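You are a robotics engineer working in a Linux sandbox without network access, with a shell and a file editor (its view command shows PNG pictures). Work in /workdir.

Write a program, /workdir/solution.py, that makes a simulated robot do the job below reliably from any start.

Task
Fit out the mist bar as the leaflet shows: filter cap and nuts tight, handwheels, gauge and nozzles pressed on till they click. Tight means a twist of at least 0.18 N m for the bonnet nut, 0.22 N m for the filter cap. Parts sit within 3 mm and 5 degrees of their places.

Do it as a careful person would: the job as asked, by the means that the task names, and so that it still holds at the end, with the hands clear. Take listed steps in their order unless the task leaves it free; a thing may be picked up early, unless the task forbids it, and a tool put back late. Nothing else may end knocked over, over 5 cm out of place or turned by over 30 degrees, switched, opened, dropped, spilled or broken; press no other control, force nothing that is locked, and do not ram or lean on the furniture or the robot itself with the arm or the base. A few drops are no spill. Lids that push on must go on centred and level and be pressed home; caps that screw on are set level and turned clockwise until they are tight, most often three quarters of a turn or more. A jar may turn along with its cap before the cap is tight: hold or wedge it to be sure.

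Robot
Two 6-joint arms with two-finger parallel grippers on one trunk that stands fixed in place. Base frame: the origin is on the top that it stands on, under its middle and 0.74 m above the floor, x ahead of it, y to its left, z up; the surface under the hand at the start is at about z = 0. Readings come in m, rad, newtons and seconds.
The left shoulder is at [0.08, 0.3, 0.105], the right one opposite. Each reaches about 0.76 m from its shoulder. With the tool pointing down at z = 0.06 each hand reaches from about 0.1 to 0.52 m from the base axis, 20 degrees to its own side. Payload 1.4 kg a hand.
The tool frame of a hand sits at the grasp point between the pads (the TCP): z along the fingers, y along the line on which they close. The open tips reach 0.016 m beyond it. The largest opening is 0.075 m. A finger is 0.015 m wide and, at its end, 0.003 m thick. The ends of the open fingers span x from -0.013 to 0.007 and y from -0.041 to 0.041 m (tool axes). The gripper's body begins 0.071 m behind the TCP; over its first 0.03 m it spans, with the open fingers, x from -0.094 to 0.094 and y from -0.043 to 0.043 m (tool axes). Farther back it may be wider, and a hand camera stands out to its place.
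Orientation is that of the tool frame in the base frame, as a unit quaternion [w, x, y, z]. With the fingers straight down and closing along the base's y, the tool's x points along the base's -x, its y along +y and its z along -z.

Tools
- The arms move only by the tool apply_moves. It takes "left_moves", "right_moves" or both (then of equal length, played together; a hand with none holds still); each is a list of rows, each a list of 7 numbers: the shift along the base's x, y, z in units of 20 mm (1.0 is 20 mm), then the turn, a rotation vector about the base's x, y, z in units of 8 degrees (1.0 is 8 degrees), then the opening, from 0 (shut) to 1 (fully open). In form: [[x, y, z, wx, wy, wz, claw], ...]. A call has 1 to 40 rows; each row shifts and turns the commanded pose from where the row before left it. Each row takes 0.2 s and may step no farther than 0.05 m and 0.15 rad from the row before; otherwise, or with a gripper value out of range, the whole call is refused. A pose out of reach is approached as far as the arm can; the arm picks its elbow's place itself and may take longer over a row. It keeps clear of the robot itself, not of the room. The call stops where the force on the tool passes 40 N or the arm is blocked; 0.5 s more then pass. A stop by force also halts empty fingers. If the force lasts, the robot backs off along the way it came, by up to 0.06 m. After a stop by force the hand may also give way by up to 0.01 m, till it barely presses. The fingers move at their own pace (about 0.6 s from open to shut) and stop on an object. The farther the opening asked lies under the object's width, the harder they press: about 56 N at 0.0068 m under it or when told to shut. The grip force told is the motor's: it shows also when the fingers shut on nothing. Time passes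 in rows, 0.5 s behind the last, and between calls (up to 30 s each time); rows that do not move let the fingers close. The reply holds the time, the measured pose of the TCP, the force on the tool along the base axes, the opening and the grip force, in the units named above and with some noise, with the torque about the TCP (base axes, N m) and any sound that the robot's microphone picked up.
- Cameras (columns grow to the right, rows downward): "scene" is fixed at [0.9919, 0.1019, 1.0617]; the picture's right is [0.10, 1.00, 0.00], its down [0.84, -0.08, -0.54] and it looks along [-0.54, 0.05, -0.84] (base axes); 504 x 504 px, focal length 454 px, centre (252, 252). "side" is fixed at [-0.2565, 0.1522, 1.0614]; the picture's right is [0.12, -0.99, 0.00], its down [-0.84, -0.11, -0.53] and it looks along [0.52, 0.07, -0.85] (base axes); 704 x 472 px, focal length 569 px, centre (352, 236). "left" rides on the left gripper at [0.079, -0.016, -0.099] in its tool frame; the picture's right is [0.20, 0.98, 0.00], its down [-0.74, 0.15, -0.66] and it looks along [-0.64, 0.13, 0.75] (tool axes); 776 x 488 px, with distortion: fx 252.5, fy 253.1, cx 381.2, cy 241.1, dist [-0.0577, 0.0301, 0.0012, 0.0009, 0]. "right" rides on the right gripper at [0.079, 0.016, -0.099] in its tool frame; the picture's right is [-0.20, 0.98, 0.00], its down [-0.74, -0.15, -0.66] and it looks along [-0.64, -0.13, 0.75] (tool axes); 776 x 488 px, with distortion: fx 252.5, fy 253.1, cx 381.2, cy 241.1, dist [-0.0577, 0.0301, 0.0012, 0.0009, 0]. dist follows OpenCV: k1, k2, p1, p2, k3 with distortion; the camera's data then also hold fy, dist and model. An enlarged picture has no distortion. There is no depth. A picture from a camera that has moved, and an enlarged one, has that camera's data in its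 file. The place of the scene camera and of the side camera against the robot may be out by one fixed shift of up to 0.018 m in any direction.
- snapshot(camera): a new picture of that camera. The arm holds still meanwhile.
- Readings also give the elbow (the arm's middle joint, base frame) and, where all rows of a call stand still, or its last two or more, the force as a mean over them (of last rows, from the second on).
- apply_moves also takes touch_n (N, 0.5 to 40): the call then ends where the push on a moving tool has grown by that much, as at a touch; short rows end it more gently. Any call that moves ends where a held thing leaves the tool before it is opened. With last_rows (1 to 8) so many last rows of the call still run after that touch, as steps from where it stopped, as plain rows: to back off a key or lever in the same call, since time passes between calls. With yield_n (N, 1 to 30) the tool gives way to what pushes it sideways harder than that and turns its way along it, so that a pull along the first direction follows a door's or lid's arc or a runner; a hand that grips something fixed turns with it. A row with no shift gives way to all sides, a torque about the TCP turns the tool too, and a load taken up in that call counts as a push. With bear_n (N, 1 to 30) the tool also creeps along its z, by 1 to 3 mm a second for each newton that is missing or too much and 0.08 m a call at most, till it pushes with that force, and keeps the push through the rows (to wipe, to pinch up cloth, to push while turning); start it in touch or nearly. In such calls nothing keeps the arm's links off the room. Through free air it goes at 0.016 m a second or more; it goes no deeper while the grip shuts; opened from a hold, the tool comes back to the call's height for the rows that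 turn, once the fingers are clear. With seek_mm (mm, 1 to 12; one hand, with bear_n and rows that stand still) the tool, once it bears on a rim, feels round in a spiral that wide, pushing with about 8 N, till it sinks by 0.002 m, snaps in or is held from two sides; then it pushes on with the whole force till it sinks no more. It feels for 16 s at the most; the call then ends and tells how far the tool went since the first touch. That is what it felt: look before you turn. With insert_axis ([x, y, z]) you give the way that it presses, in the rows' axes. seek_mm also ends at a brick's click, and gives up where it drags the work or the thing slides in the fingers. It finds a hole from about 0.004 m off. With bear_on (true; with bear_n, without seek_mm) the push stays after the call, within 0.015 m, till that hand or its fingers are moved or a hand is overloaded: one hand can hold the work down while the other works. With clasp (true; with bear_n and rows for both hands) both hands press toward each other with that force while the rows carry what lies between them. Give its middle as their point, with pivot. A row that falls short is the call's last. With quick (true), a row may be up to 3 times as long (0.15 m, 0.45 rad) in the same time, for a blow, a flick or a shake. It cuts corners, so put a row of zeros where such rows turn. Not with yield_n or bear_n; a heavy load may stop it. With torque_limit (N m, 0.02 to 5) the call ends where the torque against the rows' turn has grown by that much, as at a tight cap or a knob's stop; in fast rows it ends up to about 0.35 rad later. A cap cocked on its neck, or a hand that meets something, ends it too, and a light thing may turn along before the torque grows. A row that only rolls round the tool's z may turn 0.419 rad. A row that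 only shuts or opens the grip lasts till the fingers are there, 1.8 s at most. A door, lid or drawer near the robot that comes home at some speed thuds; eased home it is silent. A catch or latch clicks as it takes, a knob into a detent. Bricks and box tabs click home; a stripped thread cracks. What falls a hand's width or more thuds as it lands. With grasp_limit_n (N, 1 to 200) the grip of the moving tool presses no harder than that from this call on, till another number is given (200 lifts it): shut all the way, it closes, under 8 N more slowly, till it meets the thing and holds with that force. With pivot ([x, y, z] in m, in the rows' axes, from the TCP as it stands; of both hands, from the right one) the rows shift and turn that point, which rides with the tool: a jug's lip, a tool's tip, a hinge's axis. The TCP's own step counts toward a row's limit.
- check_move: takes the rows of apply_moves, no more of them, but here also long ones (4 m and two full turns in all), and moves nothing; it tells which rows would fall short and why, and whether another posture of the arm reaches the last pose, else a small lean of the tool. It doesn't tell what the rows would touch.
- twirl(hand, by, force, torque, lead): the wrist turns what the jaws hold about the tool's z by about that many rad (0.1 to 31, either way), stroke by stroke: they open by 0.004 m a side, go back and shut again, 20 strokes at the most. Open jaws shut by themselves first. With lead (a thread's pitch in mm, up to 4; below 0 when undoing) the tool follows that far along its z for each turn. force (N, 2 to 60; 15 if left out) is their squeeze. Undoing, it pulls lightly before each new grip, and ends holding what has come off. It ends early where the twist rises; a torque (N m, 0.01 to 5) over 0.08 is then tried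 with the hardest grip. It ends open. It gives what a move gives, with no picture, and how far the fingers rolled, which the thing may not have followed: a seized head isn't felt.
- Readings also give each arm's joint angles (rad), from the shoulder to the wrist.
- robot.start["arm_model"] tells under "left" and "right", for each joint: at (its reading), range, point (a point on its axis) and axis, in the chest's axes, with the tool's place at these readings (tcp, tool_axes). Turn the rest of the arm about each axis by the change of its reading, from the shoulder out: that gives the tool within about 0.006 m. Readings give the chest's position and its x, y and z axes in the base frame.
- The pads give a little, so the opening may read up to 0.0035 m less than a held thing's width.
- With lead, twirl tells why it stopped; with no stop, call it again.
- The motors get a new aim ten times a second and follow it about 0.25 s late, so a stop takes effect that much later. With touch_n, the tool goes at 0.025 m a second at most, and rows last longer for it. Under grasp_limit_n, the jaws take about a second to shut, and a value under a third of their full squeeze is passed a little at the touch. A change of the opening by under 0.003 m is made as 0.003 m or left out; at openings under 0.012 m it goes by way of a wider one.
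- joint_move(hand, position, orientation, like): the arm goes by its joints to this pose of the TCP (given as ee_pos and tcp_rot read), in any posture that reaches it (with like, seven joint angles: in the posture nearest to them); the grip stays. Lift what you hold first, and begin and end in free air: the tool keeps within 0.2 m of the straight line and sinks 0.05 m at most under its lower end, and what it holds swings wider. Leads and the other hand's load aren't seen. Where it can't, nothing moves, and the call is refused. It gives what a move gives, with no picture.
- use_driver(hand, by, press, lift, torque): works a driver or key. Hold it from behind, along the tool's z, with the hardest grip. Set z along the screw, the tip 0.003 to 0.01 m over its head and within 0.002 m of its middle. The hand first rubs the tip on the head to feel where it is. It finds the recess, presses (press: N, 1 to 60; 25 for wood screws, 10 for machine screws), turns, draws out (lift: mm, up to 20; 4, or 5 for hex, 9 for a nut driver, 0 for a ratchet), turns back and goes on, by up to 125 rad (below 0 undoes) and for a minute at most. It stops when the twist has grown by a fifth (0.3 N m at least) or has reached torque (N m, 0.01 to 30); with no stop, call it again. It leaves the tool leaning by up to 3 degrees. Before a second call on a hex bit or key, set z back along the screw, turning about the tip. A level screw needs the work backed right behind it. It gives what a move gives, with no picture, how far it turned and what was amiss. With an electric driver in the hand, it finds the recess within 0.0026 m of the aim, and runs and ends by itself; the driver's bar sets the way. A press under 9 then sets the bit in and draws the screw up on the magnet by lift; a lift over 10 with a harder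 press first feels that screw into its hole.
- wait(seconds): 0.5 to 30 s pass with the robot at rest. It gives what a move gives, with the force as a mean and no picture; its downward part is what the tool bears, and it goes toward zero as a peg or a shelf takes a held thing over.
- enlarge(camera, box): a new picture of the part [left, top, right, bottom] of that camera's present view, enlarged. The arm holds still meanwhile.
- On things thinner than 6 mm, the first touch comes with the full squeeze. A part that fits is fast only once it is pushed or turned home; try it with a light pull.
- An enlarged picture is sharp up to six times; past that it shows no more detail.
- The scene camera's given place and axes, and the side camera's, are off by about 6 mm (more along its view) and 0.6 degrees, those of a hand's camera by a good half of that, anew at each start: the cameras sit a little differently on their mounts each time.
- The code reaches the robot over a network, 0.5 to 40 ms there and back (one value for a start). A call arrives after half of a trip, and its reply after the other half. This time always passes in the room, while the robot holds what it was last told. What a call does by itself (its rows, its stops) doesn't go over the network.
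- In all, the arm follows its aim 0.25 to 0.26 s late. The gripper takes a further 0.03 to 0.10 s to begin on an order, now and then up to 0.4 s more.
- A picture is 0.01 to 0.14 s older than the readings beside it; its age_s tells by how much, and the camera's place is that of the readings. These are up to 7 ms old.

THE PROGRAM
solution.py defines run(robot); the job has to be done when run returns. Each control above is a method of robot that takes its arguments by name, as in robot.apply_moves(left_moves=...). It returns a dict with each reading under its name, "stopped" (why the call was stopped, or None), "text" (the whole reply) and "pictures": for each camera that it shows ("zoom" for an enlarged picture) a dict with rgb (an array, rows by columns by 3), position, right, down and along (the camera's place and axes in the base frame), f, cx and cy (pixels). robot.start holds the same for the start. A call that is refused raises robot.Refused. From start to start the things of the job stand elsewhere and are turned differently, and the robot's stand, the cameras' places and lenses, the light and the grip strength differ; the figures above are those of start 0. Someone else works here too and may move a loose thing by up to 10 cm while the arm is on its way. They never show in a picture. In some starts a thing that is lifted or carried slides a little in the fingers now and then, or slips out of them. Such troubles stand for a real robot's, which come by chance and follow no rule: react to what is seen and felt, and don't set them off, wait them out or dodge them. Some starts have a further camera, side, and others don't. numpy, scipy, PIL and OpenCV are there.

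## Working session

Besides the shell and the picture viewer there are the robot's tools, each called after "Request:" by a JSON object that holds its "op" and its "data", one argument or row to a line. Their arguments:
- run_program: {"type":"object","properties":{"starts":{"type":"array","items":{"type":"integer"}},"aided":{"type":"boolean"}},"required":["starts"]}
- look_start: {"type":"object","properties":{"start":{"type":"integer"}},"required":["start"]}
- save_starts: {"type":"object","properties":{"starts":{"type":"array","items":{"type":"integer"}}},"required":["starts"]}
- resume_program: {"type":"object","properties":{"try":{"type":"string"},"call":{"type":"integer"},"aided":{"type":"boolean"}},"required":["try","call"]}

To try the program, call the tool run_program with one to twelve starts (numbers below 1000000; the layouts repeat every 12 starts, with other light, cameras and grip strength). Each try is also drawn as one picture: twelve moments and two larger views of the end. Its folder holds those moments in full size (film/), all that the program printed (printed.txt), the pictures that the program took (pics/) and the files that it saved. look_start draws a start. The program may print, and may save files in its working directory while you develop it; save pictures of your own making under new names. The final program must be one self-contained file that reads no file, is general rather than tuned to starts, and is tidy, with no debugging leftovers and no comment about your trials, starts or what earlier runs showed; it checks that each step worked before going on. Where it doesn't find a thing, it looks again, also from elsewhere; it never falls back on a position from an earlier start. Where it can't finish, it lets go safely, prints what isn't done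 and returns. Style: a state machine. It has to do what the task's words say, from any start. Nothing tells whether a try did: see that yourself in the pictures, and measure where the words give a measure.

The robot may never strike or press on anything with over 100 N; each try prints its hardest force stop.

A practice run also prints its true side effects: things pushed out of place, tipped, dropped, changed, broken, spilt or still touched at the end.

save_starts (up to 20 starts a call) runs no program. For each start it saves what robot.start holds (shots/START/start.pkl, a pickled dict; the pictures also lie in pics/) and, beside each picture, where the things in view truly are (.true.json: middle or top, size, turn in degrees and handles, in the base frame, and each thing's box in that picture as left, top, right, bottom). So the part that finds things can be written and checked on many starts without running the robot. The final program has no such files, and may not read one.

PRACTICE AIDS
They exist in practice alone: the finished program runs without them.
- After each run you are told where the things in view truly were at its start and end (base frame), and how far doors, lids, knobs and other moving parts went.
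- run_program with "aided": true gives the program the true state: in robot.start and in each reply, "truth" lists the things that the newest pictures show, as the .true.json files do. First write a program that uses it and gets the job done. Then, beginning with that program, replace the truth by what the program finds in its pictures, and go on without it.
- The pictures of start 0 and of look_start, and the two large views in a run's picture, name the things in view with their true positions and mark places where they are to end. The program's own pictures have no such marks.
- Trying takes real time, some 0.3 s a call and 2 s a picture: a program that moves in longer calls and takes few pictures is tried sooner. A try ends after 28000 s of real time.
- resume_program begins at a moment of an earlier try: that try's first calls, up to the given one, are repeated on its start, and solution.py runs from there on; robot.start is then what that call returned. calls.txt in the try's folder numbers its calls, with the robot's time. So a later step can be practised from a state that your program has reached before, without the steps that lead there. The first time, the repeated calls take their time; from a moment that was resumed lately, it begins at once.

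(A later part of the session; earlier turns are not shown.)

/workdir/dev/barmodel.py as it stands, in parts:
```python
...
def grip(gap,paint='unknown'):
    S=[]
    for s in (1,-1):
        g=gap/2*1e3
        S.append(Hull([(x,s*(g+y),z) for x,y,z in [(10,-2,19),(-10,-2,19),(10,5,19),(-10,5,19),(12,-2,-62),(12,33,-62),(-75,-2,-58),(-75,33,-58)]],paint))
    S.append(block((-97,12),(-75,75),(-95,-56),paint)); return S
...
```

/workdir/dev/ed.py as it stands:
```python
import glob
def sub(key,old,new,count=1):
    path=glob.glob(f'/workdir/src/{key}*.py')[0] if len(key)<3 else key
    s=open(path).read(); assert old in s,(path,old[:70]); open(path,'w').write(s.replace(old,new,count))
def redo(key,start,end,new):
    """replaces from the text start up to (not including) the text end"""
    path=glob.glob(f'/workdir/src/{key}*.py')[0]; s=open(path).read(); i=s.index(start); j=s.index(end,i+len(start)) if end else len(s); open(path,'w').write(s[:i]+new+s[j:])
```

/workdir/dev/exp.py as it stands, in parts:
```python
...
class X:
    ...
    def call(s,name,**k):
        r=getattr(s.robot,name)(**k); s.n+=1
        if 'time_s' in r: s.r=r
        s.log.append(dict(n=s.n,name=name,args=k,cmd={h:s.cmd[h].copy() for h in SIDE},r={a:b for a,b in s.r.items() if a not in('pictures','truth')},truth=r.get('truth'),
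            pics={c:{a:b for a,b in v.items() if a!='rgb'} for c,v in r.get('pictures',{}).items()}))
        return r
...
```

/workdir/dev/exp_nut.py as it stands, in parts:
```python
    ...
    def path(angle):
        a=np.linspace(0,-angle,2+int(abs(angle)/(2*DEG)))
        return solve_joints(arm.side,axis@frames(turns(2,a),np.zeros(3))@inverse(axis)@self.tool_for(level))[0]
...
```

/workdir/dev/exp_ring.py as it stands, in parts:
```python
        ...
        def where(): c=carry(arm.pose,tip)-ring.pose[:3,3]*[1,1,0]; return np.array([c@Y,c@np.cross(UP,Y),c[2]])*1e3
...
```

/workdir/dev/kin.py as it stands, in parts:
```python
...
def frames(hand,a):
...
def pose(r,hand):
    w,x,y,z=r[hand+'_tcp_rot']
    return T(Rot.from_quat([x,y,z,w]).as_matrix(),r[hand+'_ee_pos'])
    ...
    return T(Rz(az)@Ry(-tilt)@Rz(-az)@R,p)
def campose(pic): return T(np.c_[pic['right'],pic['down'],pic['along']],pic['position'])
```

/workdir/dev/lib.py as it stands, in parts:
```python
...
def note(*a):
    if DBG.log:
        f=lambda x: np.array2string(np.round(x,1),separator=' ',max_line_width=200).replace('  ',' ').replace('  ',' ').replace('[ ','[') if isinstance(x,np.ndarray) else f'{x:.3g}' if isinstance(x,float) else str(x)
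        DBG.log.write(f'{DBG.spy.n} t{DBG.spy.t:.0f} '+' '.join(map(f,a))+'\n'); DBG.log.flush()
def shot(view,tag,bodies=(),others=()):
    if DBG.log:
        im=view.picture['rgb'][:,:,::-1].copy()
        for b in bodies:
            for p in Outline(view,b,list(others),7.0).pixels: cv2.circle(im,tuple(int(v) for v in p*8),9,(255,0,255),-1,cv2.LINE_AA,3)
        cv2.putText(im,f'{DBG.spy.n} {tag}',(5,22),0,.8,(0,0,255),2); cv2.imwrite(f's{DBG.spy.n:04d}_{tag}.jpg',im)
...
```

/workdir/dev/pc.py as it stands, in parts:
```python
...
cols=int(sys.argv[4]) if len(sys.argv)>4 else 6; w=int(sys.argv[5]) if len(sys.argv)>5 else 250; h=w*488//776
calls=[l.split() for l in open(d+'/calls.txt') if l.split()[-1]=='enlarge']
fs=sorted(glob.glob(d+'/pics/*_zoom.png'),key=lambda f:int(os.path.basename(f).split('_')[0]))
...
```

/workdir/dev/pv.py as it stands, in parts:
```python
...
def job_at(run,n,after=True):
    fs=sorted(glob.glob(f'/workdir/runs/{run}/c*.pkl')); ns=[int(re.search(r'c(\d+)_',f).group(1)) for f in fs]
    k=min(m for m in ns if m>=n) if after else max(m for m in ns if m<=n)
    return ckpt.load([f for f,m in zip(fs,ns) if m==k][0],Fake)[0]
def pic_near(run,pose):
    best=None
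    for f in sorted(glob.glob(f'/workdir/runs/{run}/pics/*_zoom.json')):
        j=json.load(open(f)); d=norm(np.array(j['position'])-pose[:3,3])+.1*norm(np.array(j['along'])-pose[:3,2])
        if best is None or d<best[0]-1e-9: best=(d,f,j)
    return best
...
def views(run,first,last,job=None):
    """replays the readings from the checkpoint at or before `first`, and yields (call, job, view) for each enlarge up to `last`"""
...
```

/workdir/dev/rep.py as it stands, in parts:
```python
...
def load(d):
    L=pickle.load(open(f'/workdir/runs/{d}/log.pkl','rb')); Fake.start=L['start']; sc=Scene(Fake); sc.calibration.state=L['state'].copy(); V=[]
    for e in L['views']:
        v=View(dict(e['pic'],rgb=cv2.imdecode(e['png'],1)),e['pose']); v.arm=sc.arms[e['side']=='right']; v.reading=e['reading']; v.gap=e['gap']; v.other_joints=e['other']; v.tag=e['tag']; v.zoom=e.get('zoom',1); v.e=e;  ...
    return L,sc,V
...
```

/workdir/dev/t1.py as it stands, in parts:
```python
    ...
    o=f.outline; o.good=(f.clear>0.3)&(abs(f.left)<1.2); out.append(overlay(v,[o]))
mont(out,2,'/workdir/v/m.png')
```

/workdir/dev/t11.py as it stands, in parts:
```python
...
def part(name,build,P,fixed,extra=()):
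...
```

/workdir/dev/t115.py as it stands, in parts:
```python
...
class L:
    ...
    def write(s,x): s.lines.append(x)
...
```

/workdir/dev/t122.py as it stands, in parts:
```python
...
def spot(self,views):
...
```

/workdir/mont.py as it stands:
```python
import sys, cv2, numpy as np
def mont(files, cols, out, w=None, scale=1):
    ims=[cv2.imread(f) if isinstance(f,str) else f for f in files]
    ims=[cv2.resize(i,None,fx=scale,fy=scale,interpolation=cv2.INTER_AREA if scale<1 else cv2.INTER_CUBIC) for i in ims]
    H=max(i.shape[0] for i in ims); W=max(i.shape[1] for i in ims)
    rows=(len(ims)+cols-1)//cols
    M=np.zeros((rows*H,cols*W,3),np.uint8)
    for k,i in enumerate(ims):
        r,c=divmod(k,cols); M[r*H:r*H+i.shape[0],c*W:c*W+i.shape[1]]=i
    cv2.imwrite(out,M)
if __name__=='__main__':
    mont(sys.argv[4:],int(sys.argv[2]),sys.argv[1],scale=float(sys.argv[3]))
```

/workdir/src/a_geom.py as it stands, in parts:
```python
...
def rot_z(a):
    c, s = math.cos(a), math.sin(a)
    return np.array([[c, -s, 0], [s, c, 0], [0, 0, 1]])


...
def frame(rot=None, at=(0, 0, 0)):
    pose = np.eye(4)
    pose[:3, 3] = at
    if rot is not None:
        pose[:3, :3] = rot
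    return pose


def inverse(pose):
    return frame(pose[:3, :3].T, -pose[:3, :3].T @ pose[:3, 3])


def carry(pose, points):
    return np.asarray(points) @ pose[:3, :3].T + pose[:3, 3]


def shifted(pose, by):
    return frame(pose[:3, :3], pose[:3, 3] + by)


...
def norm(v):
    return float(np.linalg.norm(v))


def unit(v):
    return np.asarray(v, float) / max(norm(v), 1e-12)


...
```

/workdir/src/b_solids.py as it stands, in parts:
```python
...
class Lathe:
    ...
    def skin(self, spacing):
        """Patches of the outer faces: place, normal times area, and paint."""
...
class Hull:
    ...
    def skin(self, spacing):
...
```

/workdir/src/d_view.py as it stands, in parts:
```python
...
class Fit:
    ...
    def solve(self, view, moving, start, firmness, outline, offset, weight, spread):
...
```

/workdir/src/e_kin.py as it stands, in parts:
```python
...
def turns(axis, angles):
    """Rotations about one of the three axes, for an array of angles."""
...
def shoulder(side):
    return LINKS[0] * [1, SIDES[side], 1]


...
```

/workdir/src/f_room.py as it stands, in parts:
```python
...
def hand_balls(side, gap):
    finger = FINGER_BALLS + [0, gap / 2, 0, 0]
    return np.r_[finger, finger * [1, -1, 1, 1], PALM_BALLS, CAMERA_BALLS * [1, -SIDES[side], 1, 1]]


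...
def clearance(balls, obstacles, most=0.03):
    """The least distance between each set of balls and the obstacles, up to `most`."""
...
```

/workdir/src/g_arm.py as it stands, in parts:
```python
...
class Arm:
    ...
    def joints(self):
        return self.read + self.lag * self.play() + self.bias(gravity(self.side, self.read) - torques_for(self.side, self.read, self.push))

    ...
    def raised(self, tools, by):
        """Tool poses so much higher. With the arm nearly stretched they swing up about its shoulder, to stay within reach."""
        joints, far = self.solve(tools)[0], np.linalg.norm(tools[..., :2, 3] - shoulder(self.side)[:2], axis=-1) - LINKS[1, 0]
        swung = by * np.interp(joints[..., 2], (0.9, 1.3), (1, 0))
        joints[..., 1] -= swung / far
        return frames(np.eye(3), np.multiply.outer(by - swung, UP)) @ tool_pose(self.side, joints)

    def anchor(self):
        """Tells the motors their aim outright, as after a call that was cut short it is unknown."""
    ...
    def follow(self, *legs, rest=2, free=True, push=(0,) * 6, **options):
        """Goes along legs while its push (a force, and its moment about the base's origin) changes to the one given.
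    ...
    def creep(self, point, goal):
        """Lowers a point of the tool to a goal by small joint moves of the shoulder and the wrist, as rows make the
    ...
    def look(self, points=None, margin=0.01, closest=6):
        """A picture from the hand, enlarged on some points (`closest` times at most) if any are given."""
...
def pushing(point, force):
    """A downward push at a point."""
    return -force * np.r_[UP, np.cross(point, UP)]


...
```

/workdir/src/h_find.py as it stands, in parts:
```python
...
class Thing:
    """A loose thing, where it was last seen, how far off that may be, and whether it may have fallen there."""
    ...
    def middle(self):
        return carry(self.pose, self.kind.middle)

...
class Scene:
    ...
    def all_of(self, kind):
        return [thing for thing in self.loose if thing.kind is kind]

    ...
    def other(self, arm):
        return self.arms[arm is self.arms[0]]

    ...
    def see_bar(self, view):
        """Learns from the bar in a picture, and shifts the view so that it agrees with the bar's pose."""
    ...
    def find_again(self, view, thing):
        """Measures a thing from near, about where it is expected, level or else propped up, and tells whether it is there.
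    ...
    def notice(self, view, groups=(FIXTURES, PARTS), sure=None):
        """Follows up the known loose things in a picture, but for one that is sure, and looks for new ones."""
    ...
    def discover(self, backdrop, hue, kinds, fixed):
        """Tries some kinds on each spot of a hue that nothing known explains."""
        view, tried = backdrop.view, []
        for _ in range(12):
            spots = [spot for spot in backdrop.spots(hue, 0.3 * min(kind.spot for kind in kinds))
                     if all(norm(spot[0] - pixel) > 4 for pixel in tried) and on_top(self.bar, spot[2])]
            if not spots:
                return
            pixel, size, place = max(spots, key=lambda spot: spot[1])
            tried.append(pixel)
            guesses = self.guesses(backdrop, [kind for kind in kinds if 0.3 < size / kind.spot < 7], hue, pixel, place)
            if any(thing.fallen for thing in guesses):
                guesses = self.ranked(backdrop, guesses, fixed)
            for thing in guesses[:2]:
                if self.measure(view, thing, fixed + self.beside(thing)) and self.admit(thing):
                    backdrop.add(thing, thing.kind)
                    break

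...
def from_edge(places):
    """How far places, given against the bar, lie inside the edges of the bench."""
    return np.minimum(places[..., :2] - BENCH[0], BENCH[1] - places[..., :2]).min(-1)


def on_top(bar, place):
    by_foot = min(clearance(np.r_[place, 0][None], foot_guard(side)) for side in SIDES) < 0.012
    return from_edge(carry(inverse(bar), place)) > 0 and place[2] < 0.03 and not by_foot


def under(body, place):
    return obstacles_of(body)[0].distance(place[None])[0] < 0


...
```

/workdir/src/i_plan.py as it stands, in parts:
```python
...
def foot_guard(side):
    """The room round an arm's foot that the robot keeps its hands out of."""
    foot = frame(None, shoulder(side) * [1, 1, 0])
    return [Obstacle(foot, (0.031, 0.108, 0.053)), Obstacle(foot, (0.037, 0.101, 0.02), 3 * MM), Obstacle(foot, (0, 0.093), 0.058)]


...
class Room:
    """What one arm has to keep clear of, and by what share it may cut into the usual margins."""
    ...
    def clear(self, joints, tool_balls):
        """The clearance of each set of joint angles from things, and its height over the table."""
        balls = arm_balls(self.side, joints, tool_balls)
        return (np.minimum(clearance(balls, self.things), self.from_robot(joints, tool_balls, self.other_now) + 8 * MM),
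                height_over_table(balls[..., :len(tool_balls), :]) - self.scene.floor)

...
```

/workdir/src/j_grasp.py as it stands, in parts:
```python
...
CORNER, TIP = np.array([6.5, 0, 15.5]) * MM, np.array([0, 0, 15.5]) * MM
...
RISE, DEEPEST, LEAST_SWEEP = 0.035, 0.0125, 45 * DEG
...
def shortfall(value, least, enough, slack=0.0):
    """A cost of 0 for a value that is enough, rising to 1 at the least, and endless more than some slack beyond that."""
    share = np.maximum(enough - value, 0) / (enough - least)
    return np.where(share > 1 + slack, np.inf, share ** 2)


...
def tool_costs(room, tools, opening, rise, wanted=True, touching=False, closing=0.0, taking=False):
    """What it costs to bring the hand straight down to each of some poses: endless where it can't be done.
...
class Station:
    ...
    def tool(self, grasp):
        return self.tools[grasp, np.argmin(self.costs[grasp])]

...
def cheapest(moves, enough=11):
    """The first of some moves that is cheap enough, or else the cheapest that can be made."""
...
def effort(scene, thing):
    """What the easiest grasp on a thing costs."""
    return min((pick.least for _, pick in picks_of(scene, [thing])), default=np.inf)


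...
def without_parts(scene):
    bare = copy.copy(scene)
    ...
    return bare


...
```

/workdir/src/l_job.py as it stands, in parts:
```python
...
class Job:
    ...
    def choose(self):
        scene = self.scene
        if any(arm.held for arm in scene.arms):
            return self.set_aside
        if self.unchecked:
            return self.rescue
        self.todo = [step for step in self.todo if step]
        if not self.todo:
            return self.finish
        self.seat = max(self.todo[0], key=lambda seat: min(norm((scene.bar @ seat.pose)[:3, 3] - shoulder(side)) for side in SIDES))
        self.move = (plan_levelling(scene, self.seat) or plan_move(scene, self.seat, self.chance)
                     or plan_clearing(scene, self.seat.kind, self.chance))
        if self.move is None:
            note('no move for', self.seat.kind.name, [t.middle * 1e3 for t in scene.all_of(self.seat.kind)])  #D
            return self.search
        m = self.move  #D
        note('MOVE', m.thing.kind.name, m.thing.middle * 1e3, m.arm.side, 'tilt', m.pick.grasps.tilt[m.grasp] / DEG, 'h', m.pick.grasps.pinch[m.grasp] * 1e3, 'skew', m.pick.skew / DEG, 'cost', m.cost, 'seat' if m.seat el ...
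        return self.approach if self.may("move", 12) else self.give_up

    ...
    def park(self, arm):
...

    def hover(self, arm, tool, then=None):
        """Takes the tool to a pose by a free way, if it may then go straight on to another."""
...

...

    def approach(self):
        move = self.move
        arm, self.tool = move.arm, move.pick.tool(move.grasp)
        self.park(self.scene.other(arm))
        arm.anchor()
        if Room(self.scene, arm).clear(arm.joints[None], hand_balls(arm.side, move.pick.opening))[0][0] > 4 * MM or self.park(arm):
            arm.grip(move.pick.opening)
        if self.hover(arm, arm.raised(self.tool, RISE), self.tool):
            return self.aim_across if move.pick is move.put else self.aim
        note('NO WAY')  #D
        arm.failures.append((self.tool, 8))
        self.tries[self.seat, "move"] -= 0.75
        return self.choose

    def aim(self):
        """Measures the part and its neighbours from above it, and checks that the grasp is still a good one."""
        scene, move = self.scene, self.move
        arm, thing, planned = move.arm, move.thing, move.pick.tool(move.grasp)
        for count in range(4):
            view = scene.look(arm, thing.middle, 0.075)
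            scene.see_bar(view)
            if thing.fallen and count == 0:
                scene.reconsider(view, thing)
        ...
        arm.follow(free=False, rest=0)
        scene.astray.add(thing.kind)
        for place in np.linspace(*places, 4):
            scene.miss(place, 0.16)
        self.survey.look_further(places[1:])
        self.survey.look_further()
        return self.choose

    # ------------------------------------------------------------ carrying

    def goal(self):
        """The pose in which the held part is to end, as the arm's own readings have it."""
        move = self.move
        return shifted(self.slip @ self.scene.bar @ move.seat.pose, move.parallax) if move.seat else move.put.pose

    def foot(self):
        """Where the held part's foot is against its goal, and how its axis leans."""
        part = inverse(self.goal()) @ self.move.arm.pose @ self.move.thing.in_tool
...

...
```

Request:
{"op": "run_program", "data": {
  "starts": [109,85]
}}

```text
start 109: the program ran to its end; ended at 175 s after 75 calls; force stops 0; side effects: none; picture: runs/068_start109/film.png
truly, at the start (base frame, m): valve cartridge middle [0.2, -0.006, 0.029], turned -45.0 degrees; valve cartridge middle [0.048, 0.174, 0.029], turned 9.0 degrees; valve cartridge middle [0.561, -0.036, 0.029], turned 59.0 degrees; valve cartridge middle [0.462, 0.116, 0.029], turned 135.0 degrees; filter screen middle [0.453, 0.348, 0.031], turned -111.0 degrees; sealing ring middle [0.364, 0.656, 0.031], turned -108.0 degrees; bonnet nut middle [0.107, 0.502, 0.008], turned -53.0 degrees; red handwheel middle [0.152, 0.436, 0.008], turned -156.0 degrees; blue mist nozzle middle [0.432, 0.266, 0.009], turned 8.0 degrees; bonnet nut middle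 [0.154, 0.345, 0.008], turned 50.0 degrees; red handwheel middle [0.433, 0.192, 0.008], turned 68.0 degrees; orange mist nozzle middle [0.349, -0.174, 0.009], turned -1.0 degrees; bonnet nut middle [0.19, 0.06, 0.008], turned -3.0 degrees; red handwheel middle [0.143, 0.269, 0.008], turned 159.0 degrees; orange mist nozzle middle [0.485, -0.005, 0.009], turned -147.0 degrees; bonnet nut middle [0.219, 0.204, 0.008], turned -130.0 degrees
truly, at the end (base frame, m): valve cartridge middle [0.2, -0.006, 0.029], turned -45.0 degrees; valve cartridge middle [0.048, 0.174, 0.029], turned 9.0 degrees; valve cartridge middle [0.561, -0.036, 0.029], turned 59.0 degrees; valve cartridge middle [0.462, 0.116, 0.029], turned 135.0 degrees; filter screen middle [0.453, 0.348, 0.031], turned -111.0 degrees; sealing ring middle [0.364, 0.656, 0.031], turned -108.0 degrees; bonnet nut middle [0.107, 0.502, 0.008], turned -53.0 degrees; red handwheel middle [0.152, 0.436, 0.008], turned -156.0 degrees; blue mist nozzle middle [0.432, 0.266, 0.009], turned 8.0 degrees; bonnet nut middle [0.154, 0.345, 0.008], turned 50.0 degrees; red handwheel middle [0.433, 0.192, 0.008], turned 68.0 degrees; orange mist nozzle middle [0.349, -0.174, 0.009], turned -1.0 degrees; bonnet nut middle [0.19, 0.06, 0.008], turned -3.0 degrees; red handwheel middle [0.143, 0.269, 0.008], turned 159.0 degrees; orange mist nozzle middle [0.485, -0.005, 0.009], turned -147.0 degrees; bonnet nut middle [0.219, 0.204, 0.008], turned -130.0 degrees

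start 85: the program ran to its end; ended at 134 s after 56 calls; force stops 0; side effects: none; picture: runs/068_start85/film.png
truly, at the start (base frame, m): valve cartridge middle [0.2, -0.006, 0.029], turned -45.0 degrees; valve cartridge middle [0.048, 0.174, 0.029], turned 9.0 degrees; valve cartridge middle [0.561, -0.036, 0.029], turned 59.0 degrees; valve cartridge middle [0.462, 0.116, 0.029], turned 135.0 degrees; filter screen middle [0.453, 0.348, 0.031], turned -111.0 degrees; sealing ring middle [0.364, 0.656, 0.031], turned -108.0 degrees; bonnet nut middle [0.107, 0.502, 0.008], turned -53.0 degrees; red handwheel middle [0.152, 0.436, 0.008], turned -156.0 degrees; blue mist nozzle middle [0.432, 0.266, 0.009], turned 8.0 degrees; bonnet nut middle [0.154, 0.345, 0.008], turned 50.0 degrees; red handwheel middle [0.433, 0.192, 0.008], turned 68.0 degrees; orange mist nozzle middle [0.349, -0.174, 0.009], turned -1.0 degrees; bonnet nut middle [0.19, 0.06, 0.008], turned -3.0 degrees; red handwheel middle [0.143, 0.269, 0.008], turned 159.0 degrees; orange mist nozzle middle [0.485, -0.005, 0.009], turned -147.0 degrees; bonnet nut middle [0.219, 0.204, 0.008], turned -130.0 degrees
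truly, at the end (base frame, m): valve cartridge middle [0.2, -0.006, 0.029], turned -45.0 degrees; valve cartridge middle [0.048, 0.174, 0.029], turned 9.0 degrees; valve cartridge middle [0.561, -0.036, 0.029], turned 59.0 degrees; valve cartridge middle [0.462, 0.116, 0.029], turned 135.0 degrees; filter screen middle [0.453, 0.348, 0.031], turned -111.0 degrees; sealing ring middle [0.364, 0.656, 0.031], turned -108.0 degrees; bonnet nut middle [0.107, 0.502, 0.008], turned -53.0 degrees; red handwheel middle [0.152, 0.436, 0.008], turned -156.0 degrees; blue mist nozzle middle [0.432, 0.266, 0.009], turned 8.0 degrees; bonnet nut middle [0.154, 0.345, 0.008], turned 50.0 degrees; red handwheel middle [0.433, 0.192, 0.008], turned 68.0 degrees; orange mist nozzle middle [0.349, -0.174, 0.009], turned -1.0 degrees; bonnet nut middle [0.19, 0.06, 0.008], turned -3.0 degrees; red handwheel middle [0.143, 0.269, 0.008], turned 159.0 degrees; orange mist nozzle middle [0.485, -0.005, 0.009], turned -147.0 degrees; bonnet nut middle [0.219, 0.204, 0.008], turned -130.0 degrees
```

```bash
cd /workdir/dev && grep -a known ../runs/068_*/log.txt; sed -n 1,24p ../src/b_solids.py; sed -n 48,67p ../src/d_view.py; cat t123.py; python near.py 068_start109 0.048 0.174 0.7; python near.py 068_start85 0.048 0.174 0.7
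```

```text
../runs/068_start109/log.txt:75 t176 known 11 [('cartridge', 3)]
../runs/068_start85/log.txt:56 t134 known 4 []


# ---------------------------------------------------------------- solids

HUES = ("table", "dark", "grey", "white", "red", "orange", "yellow", "wood", "green", "blue")
COLOURS = {  # each paint's usual colour (0 if it has none), and the hues that it may show
    "table": ((145, 180, 150), "table"), "plate": ((170, 175, 185), "white grey dark"), "grey": ((100, 108, 120), "grey dark"),
    "bore": ((48, 50, 60), "dark grey"), "black": ((48, 52, 53), "dark"), "black top": ((78, 78, 86), "dark grey"),
    "rubber": ((25, 25, 28), "dark grey"), "finger": ((62, 64, 68), " ".join(HUES)), "white": ((220, 224, 230), "white grey"),
    "paper": ((225, 225, 220), "white grey dark red blue orange"), "steel": ((185, 185, 182), "white grey dark"),
    "mesh": ((125, 132, 138), "grey white dark"), "chrome": ((0, 0, 0), "table grey dark white wood"),
    "chrome back": ((105, 108, 92), "grey dark white yellow wood"),
    "wood": ((205, 165, 120), "wood"), "wood side": ((125, 100, 65), "wood dark yellow"),
    "hose": ((45, 85, 60), "dark table green"), "green": ((60, 170, 110), "green"), "green side": ((25, 95, 55), "green dark"),
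    "red": ((220, 65, 65), "red"), "red side": ((140, 45, 35), "red orange"), "red bore": ((85, 25, 25), "red dark"),
    "blue": ((50, 105, 220), "blue"), "blue bore": ((25, 60, 140), "blue dark"),
    "orange": ((228, 120, 50), "orange wood"), "orange bore": ((150, 60, 15), "orange dark"),
    "brass": ((175, 135, 20), "yellow"), "brass bore": ((85, 70, 15), "yellow dark"), "yellow": ((205, 180, 45), "yellow"),
    "unknown": ((0, 0, 0), " ".join(HUES)),
}
PAINT = {name: i for i, name in enumerate(COLOURS)}
PALETTE = np.array([colour for colour, _ in COLOURS.values()], float)
LIKENESS = np.array([[1 if hue in hues.split() else -1 if hue == "table" else -0.6 for hue in HUES] for _, hues in COLOURS.values()])

                if len(near):
                    far, painted = solid.hit((eye - pose[:3, 3]) @ pose[:3, :3], rays[near] @ pose[:3, :3])
                    first = far < run[near] + 8 * MM * (owner[near] < 0)
                    near = near[first]
                    run[near], paint[near], owner[near] = far[first], painted[first], number
        return run, paint, owner


def hues_of(rgb):
    """The hue of each pixel, once the table's colour has been brought to its usual one."""
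    r, g, b = np.moveaxis(rgb, -1, 0)
    table = (g > 1.05 * r) & (g > 1.05 * b) & (b > 0.6 * g) & (g > 70)
    tone = np.median(rgb[table][::7], 0) if table.mean() > 0.04 else np.array([143, 168, 134])
    h, s, v = np.moveaxis(cv2.cvtColor((rgb * ([152, 180, 143] / tone)).astype(np.float32), cv2.COLOR_RGB2HSV), -1, 0)
    rules = [("green", (h > 105) & (h < 175) & (s > 0.36) & (v > 40)), ("table", (h > 72) & (h < 160) & (s > 0.1) & (v > 60)),
             ("blue", (h > 200) & (h < 245) & (s > 0.42) & (v > 70)), ("red", ((h > 340) | (h < 11)) & (s > 0.35) & (v > 60)),
             ("orange", (h < 32) & (s > 0.55) & (v > 60)), ("yellow", (h < 72) & (s > 0.55) & (v > 50)),
             ("wood", (h < 50) & (s > 0.25) & (v > 70)), ("yellow", (h < 72) & (s > 0.3) & (v > 70)), ("dark", v < 115), ("grey", v < 185)]
    return np.select([rule for _, rule in rules], [HUES.index(hue) for hue, _ in rules], HUES.index("white"))

from pv import *
import glob,time
for lay in range(12):
  for d in sorted(glob.glob('/workdir/runs/04[58]_start*')):
    if int(d[-2:])%12!=lay or not os.path.exists(d+'/log.txt') or lay%2!=int(sys.argv[1]): continue
    run=d.split('/')[-1]; txt=open(d+'/log.txt',errors='replace').read()
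    if 'bar views' not in txt: continue
    last=int(re.search(r'(\d+) t\d+ bar views',txt).group(1)); job=job_at(run,last); sc=job.scene; vs=[]
    for n,_,v in views(run,5,last,job):
        if not 2.95<v.zoom<3.15: sc.see_bar(v); vs.append(v)
    sc.loose=[]; sc.spot_leaflet(vs); show=lambda:[((inverse(sc.bar)@l.pose)[:2,3]*1e3).round().astype(int).tolist()+[round(math.atan2(*(inverse(sc.bar)@l.pose)[1::-1,0])/DEG)] for l in sc.all_of(LEAFLET)]
    a=show()
    for groups in ((FIXTURES,), (FIXTURES, PARTS)):
        for v in vs: sc.see_bar(v); sc.notice(v,groups)
    print(lay,run,a,show(),[(k.name,len(sc.all_of(k))) for k in FIXTURES+PARTS if len(sc.all_of(k))>k.count])
40 40 check_move at ['30', '53', '56', '73']
37(513) 44(444) 52(312) 55(297) 64(465) 66(418) 68(542) 70(390) 75(415) 
31 31 check_move at ['26', '30', '54']
17(408) 32(513) 44(444) 52(312) 53(312) 56(296) 
```

```bash
cd /workdir/dev && cat > cropat.py <<'E'
"""cropat.py RUN_start x y z half call...: crops round a place"""
import sys,glob,os,json,numpy as np,cv2
d='/workdir/runs/'+sys.argv[1]; p=np.array(sys.argv[2:5],float); half=float(sys.argv[5])
calls=[l.split() for l in open(d+'/calls.txt') if l.split()[-1]=='enlarge']
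fs=sorted(glob.glob(d+'/pics/*_zoom.json'),key=lambda f:int(os.path.basename(f).split('_')[0])); ims=[]
for c,f in zip(calls[::-1],fs[::-1]):
    if c[0] in sys.argv[6:]:
        j=json.load(open(f)); v=p-j['position']; z=v@j['along']; u=np.array([v@j['right'],v@j['down']])/z*j['f']+[j['cx'],j['cy']]
        s=150/(half*j['f']/z); im=cv2.warpAffine(cv2.imread(f[:-4]+'png'),np.array([[s,0,150-s*u[0]],[0,s,150-s*u[1]]]),(300,300),flags=cv2.INTER_CUBIC)
        cv2.putText(im,c[0],(4,18),0,.6,(0,0,255),2); ims.insert(0,im)
while len(ims)%5: ims.append(ims[0]*0)
cv2.imwrite('/workdir/v/m.png',np.vstack([np.hstack(ims[i:i+5]) for i in range(0,len(ims),5)]))
E
python cropat.py 068_start109 0.048 0.174 0.03 0.08 37 44 52 55 64 66 68 70 75
```

```text
(no output)
```

View /workdir/v/m.png

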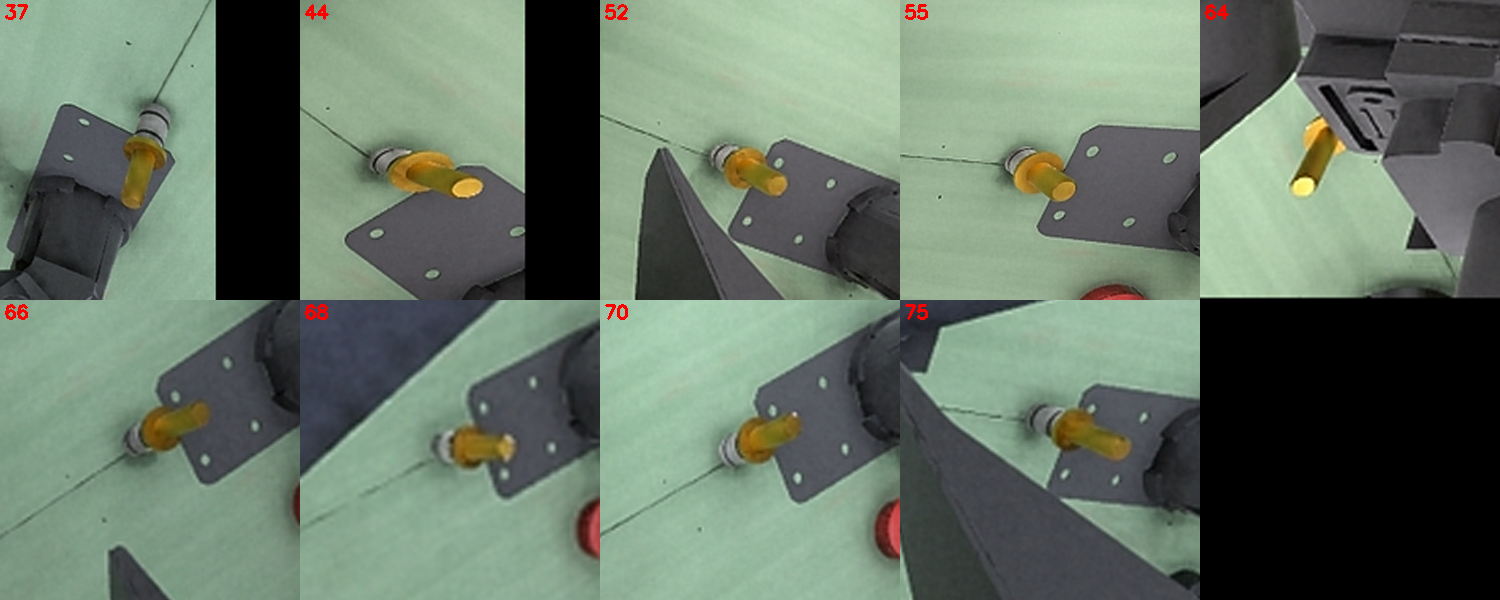

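```bash
cd /workdir/dev && sed -n 100,119p ../src/c_models.py; grep -n '"unknown"' ../src/*.py | cut -c1-120; grep -n "PartKind(\|Kind(" ../src/c_models.py | cut -c1-150
```

```text
BIG_RACK = Kind("big rack", [block((-94, 94), (-55, 55), (0, 24), "wood")], 1, "wood", 22, [np.eye(4)], 9)
PEG = Lathe([(0, 20, "wood side"), (25, 20), (25, 28), (18.8, 28), (18.8, 33, "wood"), (17.8, 34), (0, 34)], at_mm(30, 0))
SMALL_RACK = Kind("ring rack", [block((-70, 70), (-31, 31), (0, 20), "wood"), PEG], 1, "wood", 18, [np.eye(4)], 7)
RACKS, PEG_STEP = (BIG_RACK, SMALL_RACK), 28 * MM
FIXTURES = (LEAFLET, *RACKS)
PARTS = (WHEEL, BLUE, ORANGE, SCREEN, CARTRIDGE, GAUGE, RING, CAP, NUT)

STAND = [rod(54, (0, 0, 0), (0, 0, 60), "unknown"), rod(40, (0, 0, 60), (0, 0, 110), "unknown"), rod(22, (0, 0, 100), (-325, 0, 1000), "unknown")]
ARM_FOOT = [block((-37, 37), (-101, 101), (0, 20), "unknown"), rod(40, (0, 0, 20), (0, 0, 105), "unknown")]
LIMBS = ((1, [rod(46, (0, 0, -35), (0, 0, 300), "unknown")]), (2, [rod(42, (-55, 0, -20), (-60, 0, 280), "unknown")]))
WRIST = [rod(60, (-35, 0, -260), (-35, 0, -70), "unknown"), rod(18, (0, 0, -115), (100, 0, -108), "unknown")]

FINGER_CUTS = ((14.2, 5.6, -6.5, -0.1, 2.9), (-12.6, 5.7, -29.6, 0.7, 7.7), (-56, 6.1, -66.9, 3.5, 25.6))
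FINGERS = [(side, [(x, side * y, z) for z, front, back, inner, outer in FINGER_CUTS[k:k + 2] for x in (front, back) for y in (inner, outer)])
           for side in (1, -1) for k in (0, 1)]
PALM = [block((-97, 10), (-70, 70), (-95, -55), "unknown"), block((-97, 0), (-50, 50), (-150, -95), "unknown")]


def fingers(gap):
    return [Hull(corners, "finger", frame(None, (0, side * gap / 2, 0))) for side, corners in FINGERS]
../src/b_solids.py:19:    "unknown": ((0, 0, 0), " ".join(HUES)),
../src/c_models.py:94:WALL = [block((-900, 1000), (480, 560), (0, 900), "unknown"), block((-900, -765), (-900, 560), (0,
../src/c_models.py:97:EASEL = [block((-214, 214), (10, 200), (-10, 100), "unknown")]
../src/c_models.py:107:STAND = [rod(54, (0, 0, 0), (0, 0, 60), "unknown"), rod(40, (0, 0, 60), (0, 0, 110), "unknown"), 
../src/c_models.py:108:ARM_FOOT = [block((-37, 37), (-101, 101), (0, 20), "unknown"), rod(40, (0, 0, 20), (0, 0, 105), "
../src/c_models.py:109:LIMBS = ((1, [rod(46, (0, 0, -35), (0, 0, 300), "unknown")]), (2, [rod(42, (-55, 0, -20), (-60, 0
../src/c_models.py:110:WRIST = [rod(60, (-35, 0, -260), (-35, 0, -70), "unknown"), rod(18, (0, 0, -115), (100, 0, -108),
../src/c_models.py:115:PALM = [block((-97, 10), (-70, 70), (-95, -55), "unknown"), block((-97, 0), (-50, 50), (-150, -95
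../src/d_view.py:42:        paint, owner = np.where(run < 9, PAINT["table"], PAINT["unknown"]), np.full(len(rays), -1)
17:class PartKind(Kind):
34:    return PartKind(colour + " nozzle", outline, 2, colour, 8, [(5.8, 22, 59), (10, 59.6, 72.8)], [(87.4, 7.3), (0, 0)])
37:SCREEN = PartKind("filter screen", [
40:RING = PartKind("sealing ring", [
43:CAP = PartKind("filter cap", [(22, 0, "black"), (27.2, 0), (27.2, 31), (26, 35.4, "black top"), (20.3, 38.4), (0, 38.4)],
45:CARTRIDGE = PartKind("cartridge", [
48:NUT = PartKind("bonnet nut", [
51:WHEEL = PartKind("handwheel", [
54:GAUGE = PartKind("gauge", [
98:LEAFLET = Kind("leaflet", [SHEET], 1, "white", 25, [np.eye(4)], 18)
100:BIG_RACK = Kind("big rack", [block((-94, 94), (-55, 55), (0, 24), "wood")], 1, "wood", 22, [np.eye(4)], 9)
102:SMALL_RACK = Kind("ring rack", [block((-70, 70), (-31, 31), (0, 20), "wood"), PEG], 1, "wood", 18, [np.eye(4)], 7)
```

```bash
cd /workdir/dev && python - <<'E'
from ed import *
sub('b','''    "unknown": ((0, 0, 0), " ".join(HUES)),''','''    "foot": ((0, 0, 0), "table dark grey white wood green blue"), "unknown": ((0, 0, 0), " ".join(HUES)),''')
sub('c','STAND = [rod(54, (0, 0, 0), (0, 0, 60), "unknown")','STAND = [rod(54, (0, 0, 0), (0, 0, 60), "foot")')
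sub('c','(0, 20), "unknown"), rod(40, (0, 0, 20), (0, 0, 105), "unknown")]','(0, 20), "foot"), rod(40, (0, 0, 20), (0, 0, 105), "foot")]')
sub('h','on_top(self.bar, spot[2])','on_top(self.bar, spot[2], hue)')
redo('h','def on_top(','def under(','''def on_top(bar, place, hue):
    """Tells whether a spot of a hue lies on the bench, and can't be a bit of an arm's foot."""
    by_foot = min(clearance(np.r_[place, 0][None], foot_guard(side)) for side in SIDES) < 0.012
    return from_edge(carry(inverse(bar), place)) > 0 and place[2] < 0.03 and not (by_foot and LIKENESS[PAINT["foot"], hue] > 0)


''')
E
cat > t149.py <<'E'
from pv import *
for run in sys.argv[1:]:
    job=job_at(run,50); sc=job.scene
    for n,_,v in views(run,31,80,job):
        if 2.95<v.zoom<3.15: continue
        sc.see_bar(v); sc.loose=[t for t in sc.loose if norm(t.middle-[.048,.174,.03])>.04]; k=len(sc.loose); sc.notice(v)
        print(n,len(sc.loose)-k,[(t.kind.name,(t.middle*1e3).round()) for t in sc.loose if norm(t.middle-[.048,.174,.03])<.06],end='; ')
    print()
E
python t149.py 068_start109 068_start85
```

```text
32 0 []; 35 0 []; 37 1 [('cartridge', array([ 54., 175.,  29.]))]; 39 0 []; 41 0 []; 44 1 [('cartridge', array([ 53., 177.,  29.]))]; 45 0 []; 47 0 []; 48 0 []; 49 0 []; 50 0 []; 52 1 [('cartridge', array([ 54., 171.,  29.]))]; 55 1 [('cartridge', array([ 54., 171.,  29.]))]; 58 0 []; 59 0 []; 60 0 []; 62 0 []; 64 0 []; 66 1 [('cartridge', array([ 54., 174.,  29.]))]; 68 1 [('cartridge', array([ 54., 173.,  29.]))]; 70 1 [('cartridge', array([ 53., 174.,  29.]))]; 72 0 []; 75 1 [('cartridge', array([ 53., 180.,  29.]))]; 
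32 1 [('cartridge', array([ 54., 175.,  29.]))]; 33 0 []; 35 0 []; 37 -1 []; 39 0 []; 41 0 []; 44 1 [('cartridge', array([ 56., 171.,  29.]))]; 45 0 []; 47 1 []; 48 0 []; 49 0 []; 50 0 []; 52 1 [('cartridge', array([ 54., 170.,  29.]))]; 53 1 [('cartridge', array([ 54., 170.,  29.]))]; 56 1 [('cartridge', array([ 54., 169.,  29.]))]; 
```

```bash
cd /workdir/dev && python - <<'E'
from ed import *
open('/workdir/src/j_grasp.py','a').write('''

class Rake:
    """A move that draws a far part nearer. The hand is rolled on its side, which takes it farthest, and the shut fingers
    lie over the part. One that can roll follows them at half their pace, so they stop before their tips get to it."""

    def __init__(self, room, thing):
        self.thing, self.arm, self.seat = thing, room.arm, None
        inward, axis = unit((shoulder(room.side) - thing.middle) * [1, 1, 0]), thing.pose[:3, 2] * [1, 1, 0]
        rolls = thing.lying and abs(axis @ inward) < 0.6
        way = unit(inward - axis * (axis @ inward) if rolls else axis * (axis @ inward) if thing.lying else inward)
        points, crests = carry(thing.pose, thing.kind.skin.points), thing.middle + np.outer(np.arange(-40, 41, 5) * MM, way)
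        crests[:, 2] = np.where(np.linalg.norm((points - crests[:, None])[..., :2], axis=-1) < 3 * MM, points[:, 2], 0).max(1)
        crests = crests[crests[:, 2] > crests[:, 2].max() - (1.5 if rolls else 7) * MM]
        crest, side, pitch, yaw, beyond = (grid.ravel() for grid in np.meshgrid(
            range(len(crests)), (1, -1), np.arange(18, 48, 3) * DEG, np.arange(-30, 31, 10) * DEG, np.array([3, 8, 15, 25, 35, 45]) * MM))
        rots = turns(2, math.atan2(-inward[1], -inward[0]) + yaw) @ turns(1, math.pi / 2 + pitch) @ turns(2, -side * math.pi / 2)
        back, outer = (np.interp(beyond - TIP[2], -np.array(FINGER_CUTS)[:, 0] * MM, np.array(FINGER_CUTS)[:, k] * MM) for k in (2, 4))
        touches = np.c_[back / 2 + 3 * MM, side * outer, TIP[2] - beyond]
        tools = frames(rots, crests[crest]) @ frames(np.eye(3), -touches)
        costs = tool_costs(room, tools, 0, RISE, taking=True) + 12 * shortfall(beyond, 0, 0.045 if rolls else 0.025) + 6 * yaw ** 2 - 4 * pitch
        best = np.argmin(costs)
        self.tool, self.touch, self.cost = tools[best], touches[best], costs[best]
        self.stroke, self.share = (1.6 * beyond[best] * way, 0.5) if rolls else (0.08 * way, 1.0)


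def plan_raking(scene, things):
    """The best move that draws one of some things nearer, if they lie far from both arms, or None."""
    pairs = [(thing, min(scene.arms, key=lambda arm: norm(thing.middle - shoulder(arm.side)))) for thing in things]
    return cheapest((Rake(Room(scene, arm, [thing]), thing) for thing, arm in pairs if norm(thing.middle - shoulder(arm.side)) > 0.65), 0)
''')
sub('l','''    # ------------------------------------------------------------ carrying
''','''    def reach_over(self):
        """Brings the shut fingers over a part that is too far off for a grasp, and measures it from there."""
        scene, move = self.scene, self.move
        arm, thing, before = move.arm, move.thing, move.thing.middle
        if not self.get_above(move.tool, 0):
            return self.choose
        view = scene.look(arm, thing.middle, 0.075)
        scene.see_bar(view)
        found = scene.find_again(view, thing)
        shot(view, 'pick', [thing])  #D
        if not found:
            arm.failures.append((move.tool, 2))
            return self.look_back
        self.slip, self.tool = view.slip, view.slip @ shifted(move.tool, thing.middle - before)
        return self.rake if norm(thing.middle - before) < 8 * MM else self.choose

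    def rake(self):
        """Lays the fingers on the part, draws it along and looks where it has got to."""
        scene, move = self.scene, self.move
        arm, thing = move.arm, move.thing
        arm.creep(move.touch, carry(self.tool, move.touch))
        note('laid', (carry(arm.pose, move.touch) - carry(self.tool, move.touch)) * 1e3, arm.joints * 1e3)  #D
        end, push = shifted(arm.pose, move.stroke), pushing(thing.middle + move.stroke / 2, 3)
        arm.follow(free=False, push=push)
        note('pushed', (carry(arm.pose, move.touch) - carry(self.tool, move.touch)) * 1e3)  #D
        shot(scene.look(arm, thing.middle, 0.075), 'laid')  #D
        arm.go(end, 0.004, free=False, push=push)
        note('drawn', (carry(arm.pose, move.touch) - carry(self.tool, move.touch)) * 1e3, 'of', move.stroke * 1e3)  #D
        thing.pose, thing.blur = shifted(thing.pose, move.share * move.stroke), 0.01
        shot(scene.look(arm, thing.middle, 0.075), 'drawn')  #D
        arm.go(arm.raised(arm.pose, RISE), 0.008, free=False)
        scene.astray.add(thing.kind)
        return self.choose if scene.find_again(scene.look(arm, thing.middle, 0.075, slip=self.slip), thing) else self.look_back

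    # ------------------------------------------------------------ carrying
''')
redo('l','    def approach(self):','    def aim(self):','''    def get_above(self, tool, opening):
        """Takes the hand, with some opening, to above a pose. Tells whether there was a way."""
        arm, self.tool = self.move.arm, tool
        self.park(self.scene.other(arm))
        arm.anchor()
        if Room(self.scene, arm).clear(arm.joints[None], hand_balls(arm.side, opening))[0][0] > 4 * MM or self.park(arm):
            arm.grip(opening)
        if self.hover(arm, arm.raised(tool, RISE), tool):
            return True
        note('NO WAY')  #D
        arm.failures.append((tool, 8))
        self.tries[self.seat, "move"] -= 0.75
        return False

    def approach(self):
        move = self.move
        if not self.get_above(move.pick.tool(move.grasp), move.pick.opening):
            return self.choose
        return self.aim_across if move.pick is move.put else self.aim

''')
sub('l','''        if self.move is None:
            note('no move for\'''','''        if self.move is None:
            self.move = plan_raking(scene, scene.all_of(self.seat.kind))
            if self.move and self.may("raking", 8):
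                note('RAKE', self.move.thing.kind.name, self.move.thing.middle * 1e3, self.move.stroke * 1e3, self.move.cost)  #D
                return self.reach_over
            note('no move for\'''')
E
cat > t150.py <<'E'
from pv import *
import time
job=job_at('063_start101',60); sc=job.scene; arm=sc.arms[1]
print([(t.kind.name,(t.middle*1e3).round(),t.pose[:3,2].round(2)) for t in sc.loose if t.middle[0]>.65])
sc=without_parts(sc); sc.loose=[]
for kind,yaws in ((ORANGE,(0,45,90,180)),(NUT,(0,)),(WHEEL,(0,))):
  for yaw in yaws:
    for r in (.69,.72,.75,.775):
        rest=kind.rests[0]; t=Thing(kind,frame(rot_z(yaw*DEG),(.06+r,-.3,0))@frame(None,-carry(rest,kind.middle)*[1,1,0])@rest); t0=time.time()
        m=plan_raking(sc,[t]); t1=time.time()-t0
        print(kind.name,yaw,r,'effort %.1f'%effort(sc,t),'|',m and (round(m.cost,1),'pitch',round(math.asin(-m.tool[2,2])/DEG),'beyond',round((TIP[2]-m.touch[2])*1e3),'at',((carry(m.tool,m.touch)-t.middle)*1e3).round(),(m.stroke*1e3).round(),arm.solve(m.tool)[0].round(2)),round(t1,1))
E
python t150.py | sed 's/array//g; s/np.float64//g'; grep -a -h -E "MOVE .*nozzle \[(7|58)" ../runs/06*/log.txt ../runs/048*/log.txt ../runs/045*/log.txt| cut -c1-150
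```

```text
[('big rack', ([ 695., -403.,   12.]), ([0., 0., 1.])), ('cartridge', ([ 824., -271.,   29.]), ([-0.,  0.,  1.])), ('cartridge', ([ 782., -243.,   29.]), ([-0.,  0.,  1.])), ('orange nozzle', ([ 748., -295.,    9.]), ([-1.  ,  0.06,  0.05]))]
orange nozzle 0 0.69 effort inf | ((-0.7), 'pitch', 33, 'beyond', 25, 'at', ([-20.,   0.,   6.]), ([-80.,  -0.,  -0.]), ([-0.16,  1.31,  0.57,  0.39, -0.56,  1.15])) 0.5
orange nozzle 0 0.72 effort inf | ((1.9), 'pitch', 24, 'beyond', 15, 'at', ([-25.,   0.,   7.]), ([-80.,  -0.,  -0.]), ([-0.18,  1.38,  0.54,  0.18, -0.63,  1.24])) 0.2
orange nozzle 0 0.75 effort inf | None 0.1
orange nozzle 0 0.775 effort inf | None 0.0
orange nozzle 45 0.69 effort inf | ((-0.8), 'pitch', 27, 'beyond', 25, 'at', ([-18., -18.,   7.]), ([-57., -57.,  -0.]), ([-0.17,  1.15,  0.99, -0.04, -0.46,  1.32])) 0.5
orange nozzle 45 0.72 effort inf | ((4.9), 'pitch', 30, 'beyond', 8, 'at', ([-18., -18.,   7.]), ([-57., -57.,  -0.]), ([-0.18,  1.3 ,  0.62,  0.24, -0.45,  1.28])) 0.2
orange nozzle 45 0.75 effort inf | None 0.1
orange nozzle 45 0.775 effort inf | ((12.1), 'pitch', 21, 'beyond', 3, 'at', ([-18., -18.,   7.]), ([-57., -57.,  -0.]), ([-0.11,  1.39,  0.58,  0.05, -0.58, -1.83])) 0.0
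orange nozzle 90 0.69 effort inf | ((3.4), 'pitch', 27, 'beyond', 25, 'at', ([-5.,  0.,  5.]), ([-40.,   0.,   0.]), ([-0.16,  1.37,  0.53,  0.25, -0.6 ,  1.21])) 0.1
orange nozzle 90 0.72 effort inf | None 0.0
orange nozzle 90 0.75 effort inf | None 0.0
orange nozzle 90 0.775 effort inf | None 0.0
orange nozzle 180 0.69 effort 11.8 | ((-1.2), 'pitch', 33, 'beyond', 25, 'at', ([-35.,   0.,  11.]), ([-80.,   0.,   0.]), ([-0.14,  1.07,  1.05,  0.09, -0.4 ,  1.29])) 0.7
orange nozzle 180 0.72 effort inf | ((-0.1), 'pitch', 27, 'beyond', 25, 'at', ([-40.,   0.,   5.]), ([-80.,   0.,   0.]), ([-0.17,  1.32,  0.64,  0.19, -0.6 ,  1.21])) 0.4
orange nozzle 180 0.75 effort inf | None 0.1
orange nozzle 180 0.775 effort inf | None 0.1
bonnet nut 0 0.69 effort inf | ((-0.7), 'pitch', 33, 'beyond', 25, 'at', ([-20.,   0.,   8.]), ([-80.,   0.,   0.]), ([-0.16,  1.31,  0.57,  0.39, -0.56,  1.15])) 0.2
bonnet nut 0 0.72 effort inf | ((3.6), 'pitch', 21, 'beyond', 15, 'at', ([-20.,   0.,   8.]), ([-80.,   0.,   0.]), ([-0.18,  1.4 ,  0.55,  0.09, -0.65,  1.27])) 0.1
bonnet nut 0 0.75 effort inf | None 0.0
bonnet nut 0 0.775 effort inf | None 0.0
handwheel 0 0.69 effort inf | ((-0.7), 'pitch', 33, 'beyond', 25, 'at', ([-20.,   0.,   6.]), ([-80.,   0.,   0.]), ([-0.16,  1.32,  0.57,  0.38, -0.56,  1.15])) 0.3
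handwheel 0 0.72 effort inf | ((6.4), 'pitch', 24, 'beyond', 8, 'at', ([-20.,   0.,   6.]), ([-80.,   0.,   0.]), ([-0.19,  1.41,  0.49,  0.2 , -0.64,  1.23])) 0.2
handwheel 0 0.75 effort inf | None 0.0
handwheel 0 0.775 effort inf | None 0.0
456 t858 MOVE orange nozzle [750.3 -294.4 9.1] right tilt -39.5 h [0. 0. 61.8] skew -10.7 cost 12.4 table [286.2 149. 0. ]
480 t897 MOVE orange nozzle [748.7 -295.9 9.1] right tilt -40.6 h [0. 0. 61.7] skew -8.47 cost 13.8 table [524.3 -455.9 0. ]
504 t906 MOVE orange nozzle [749.6 -295.3 9.1] right tilt -39.8 h [0. 0. 63.8] skew -13.5 cost 10.5 table [524.6 -456.3 0. ]
```

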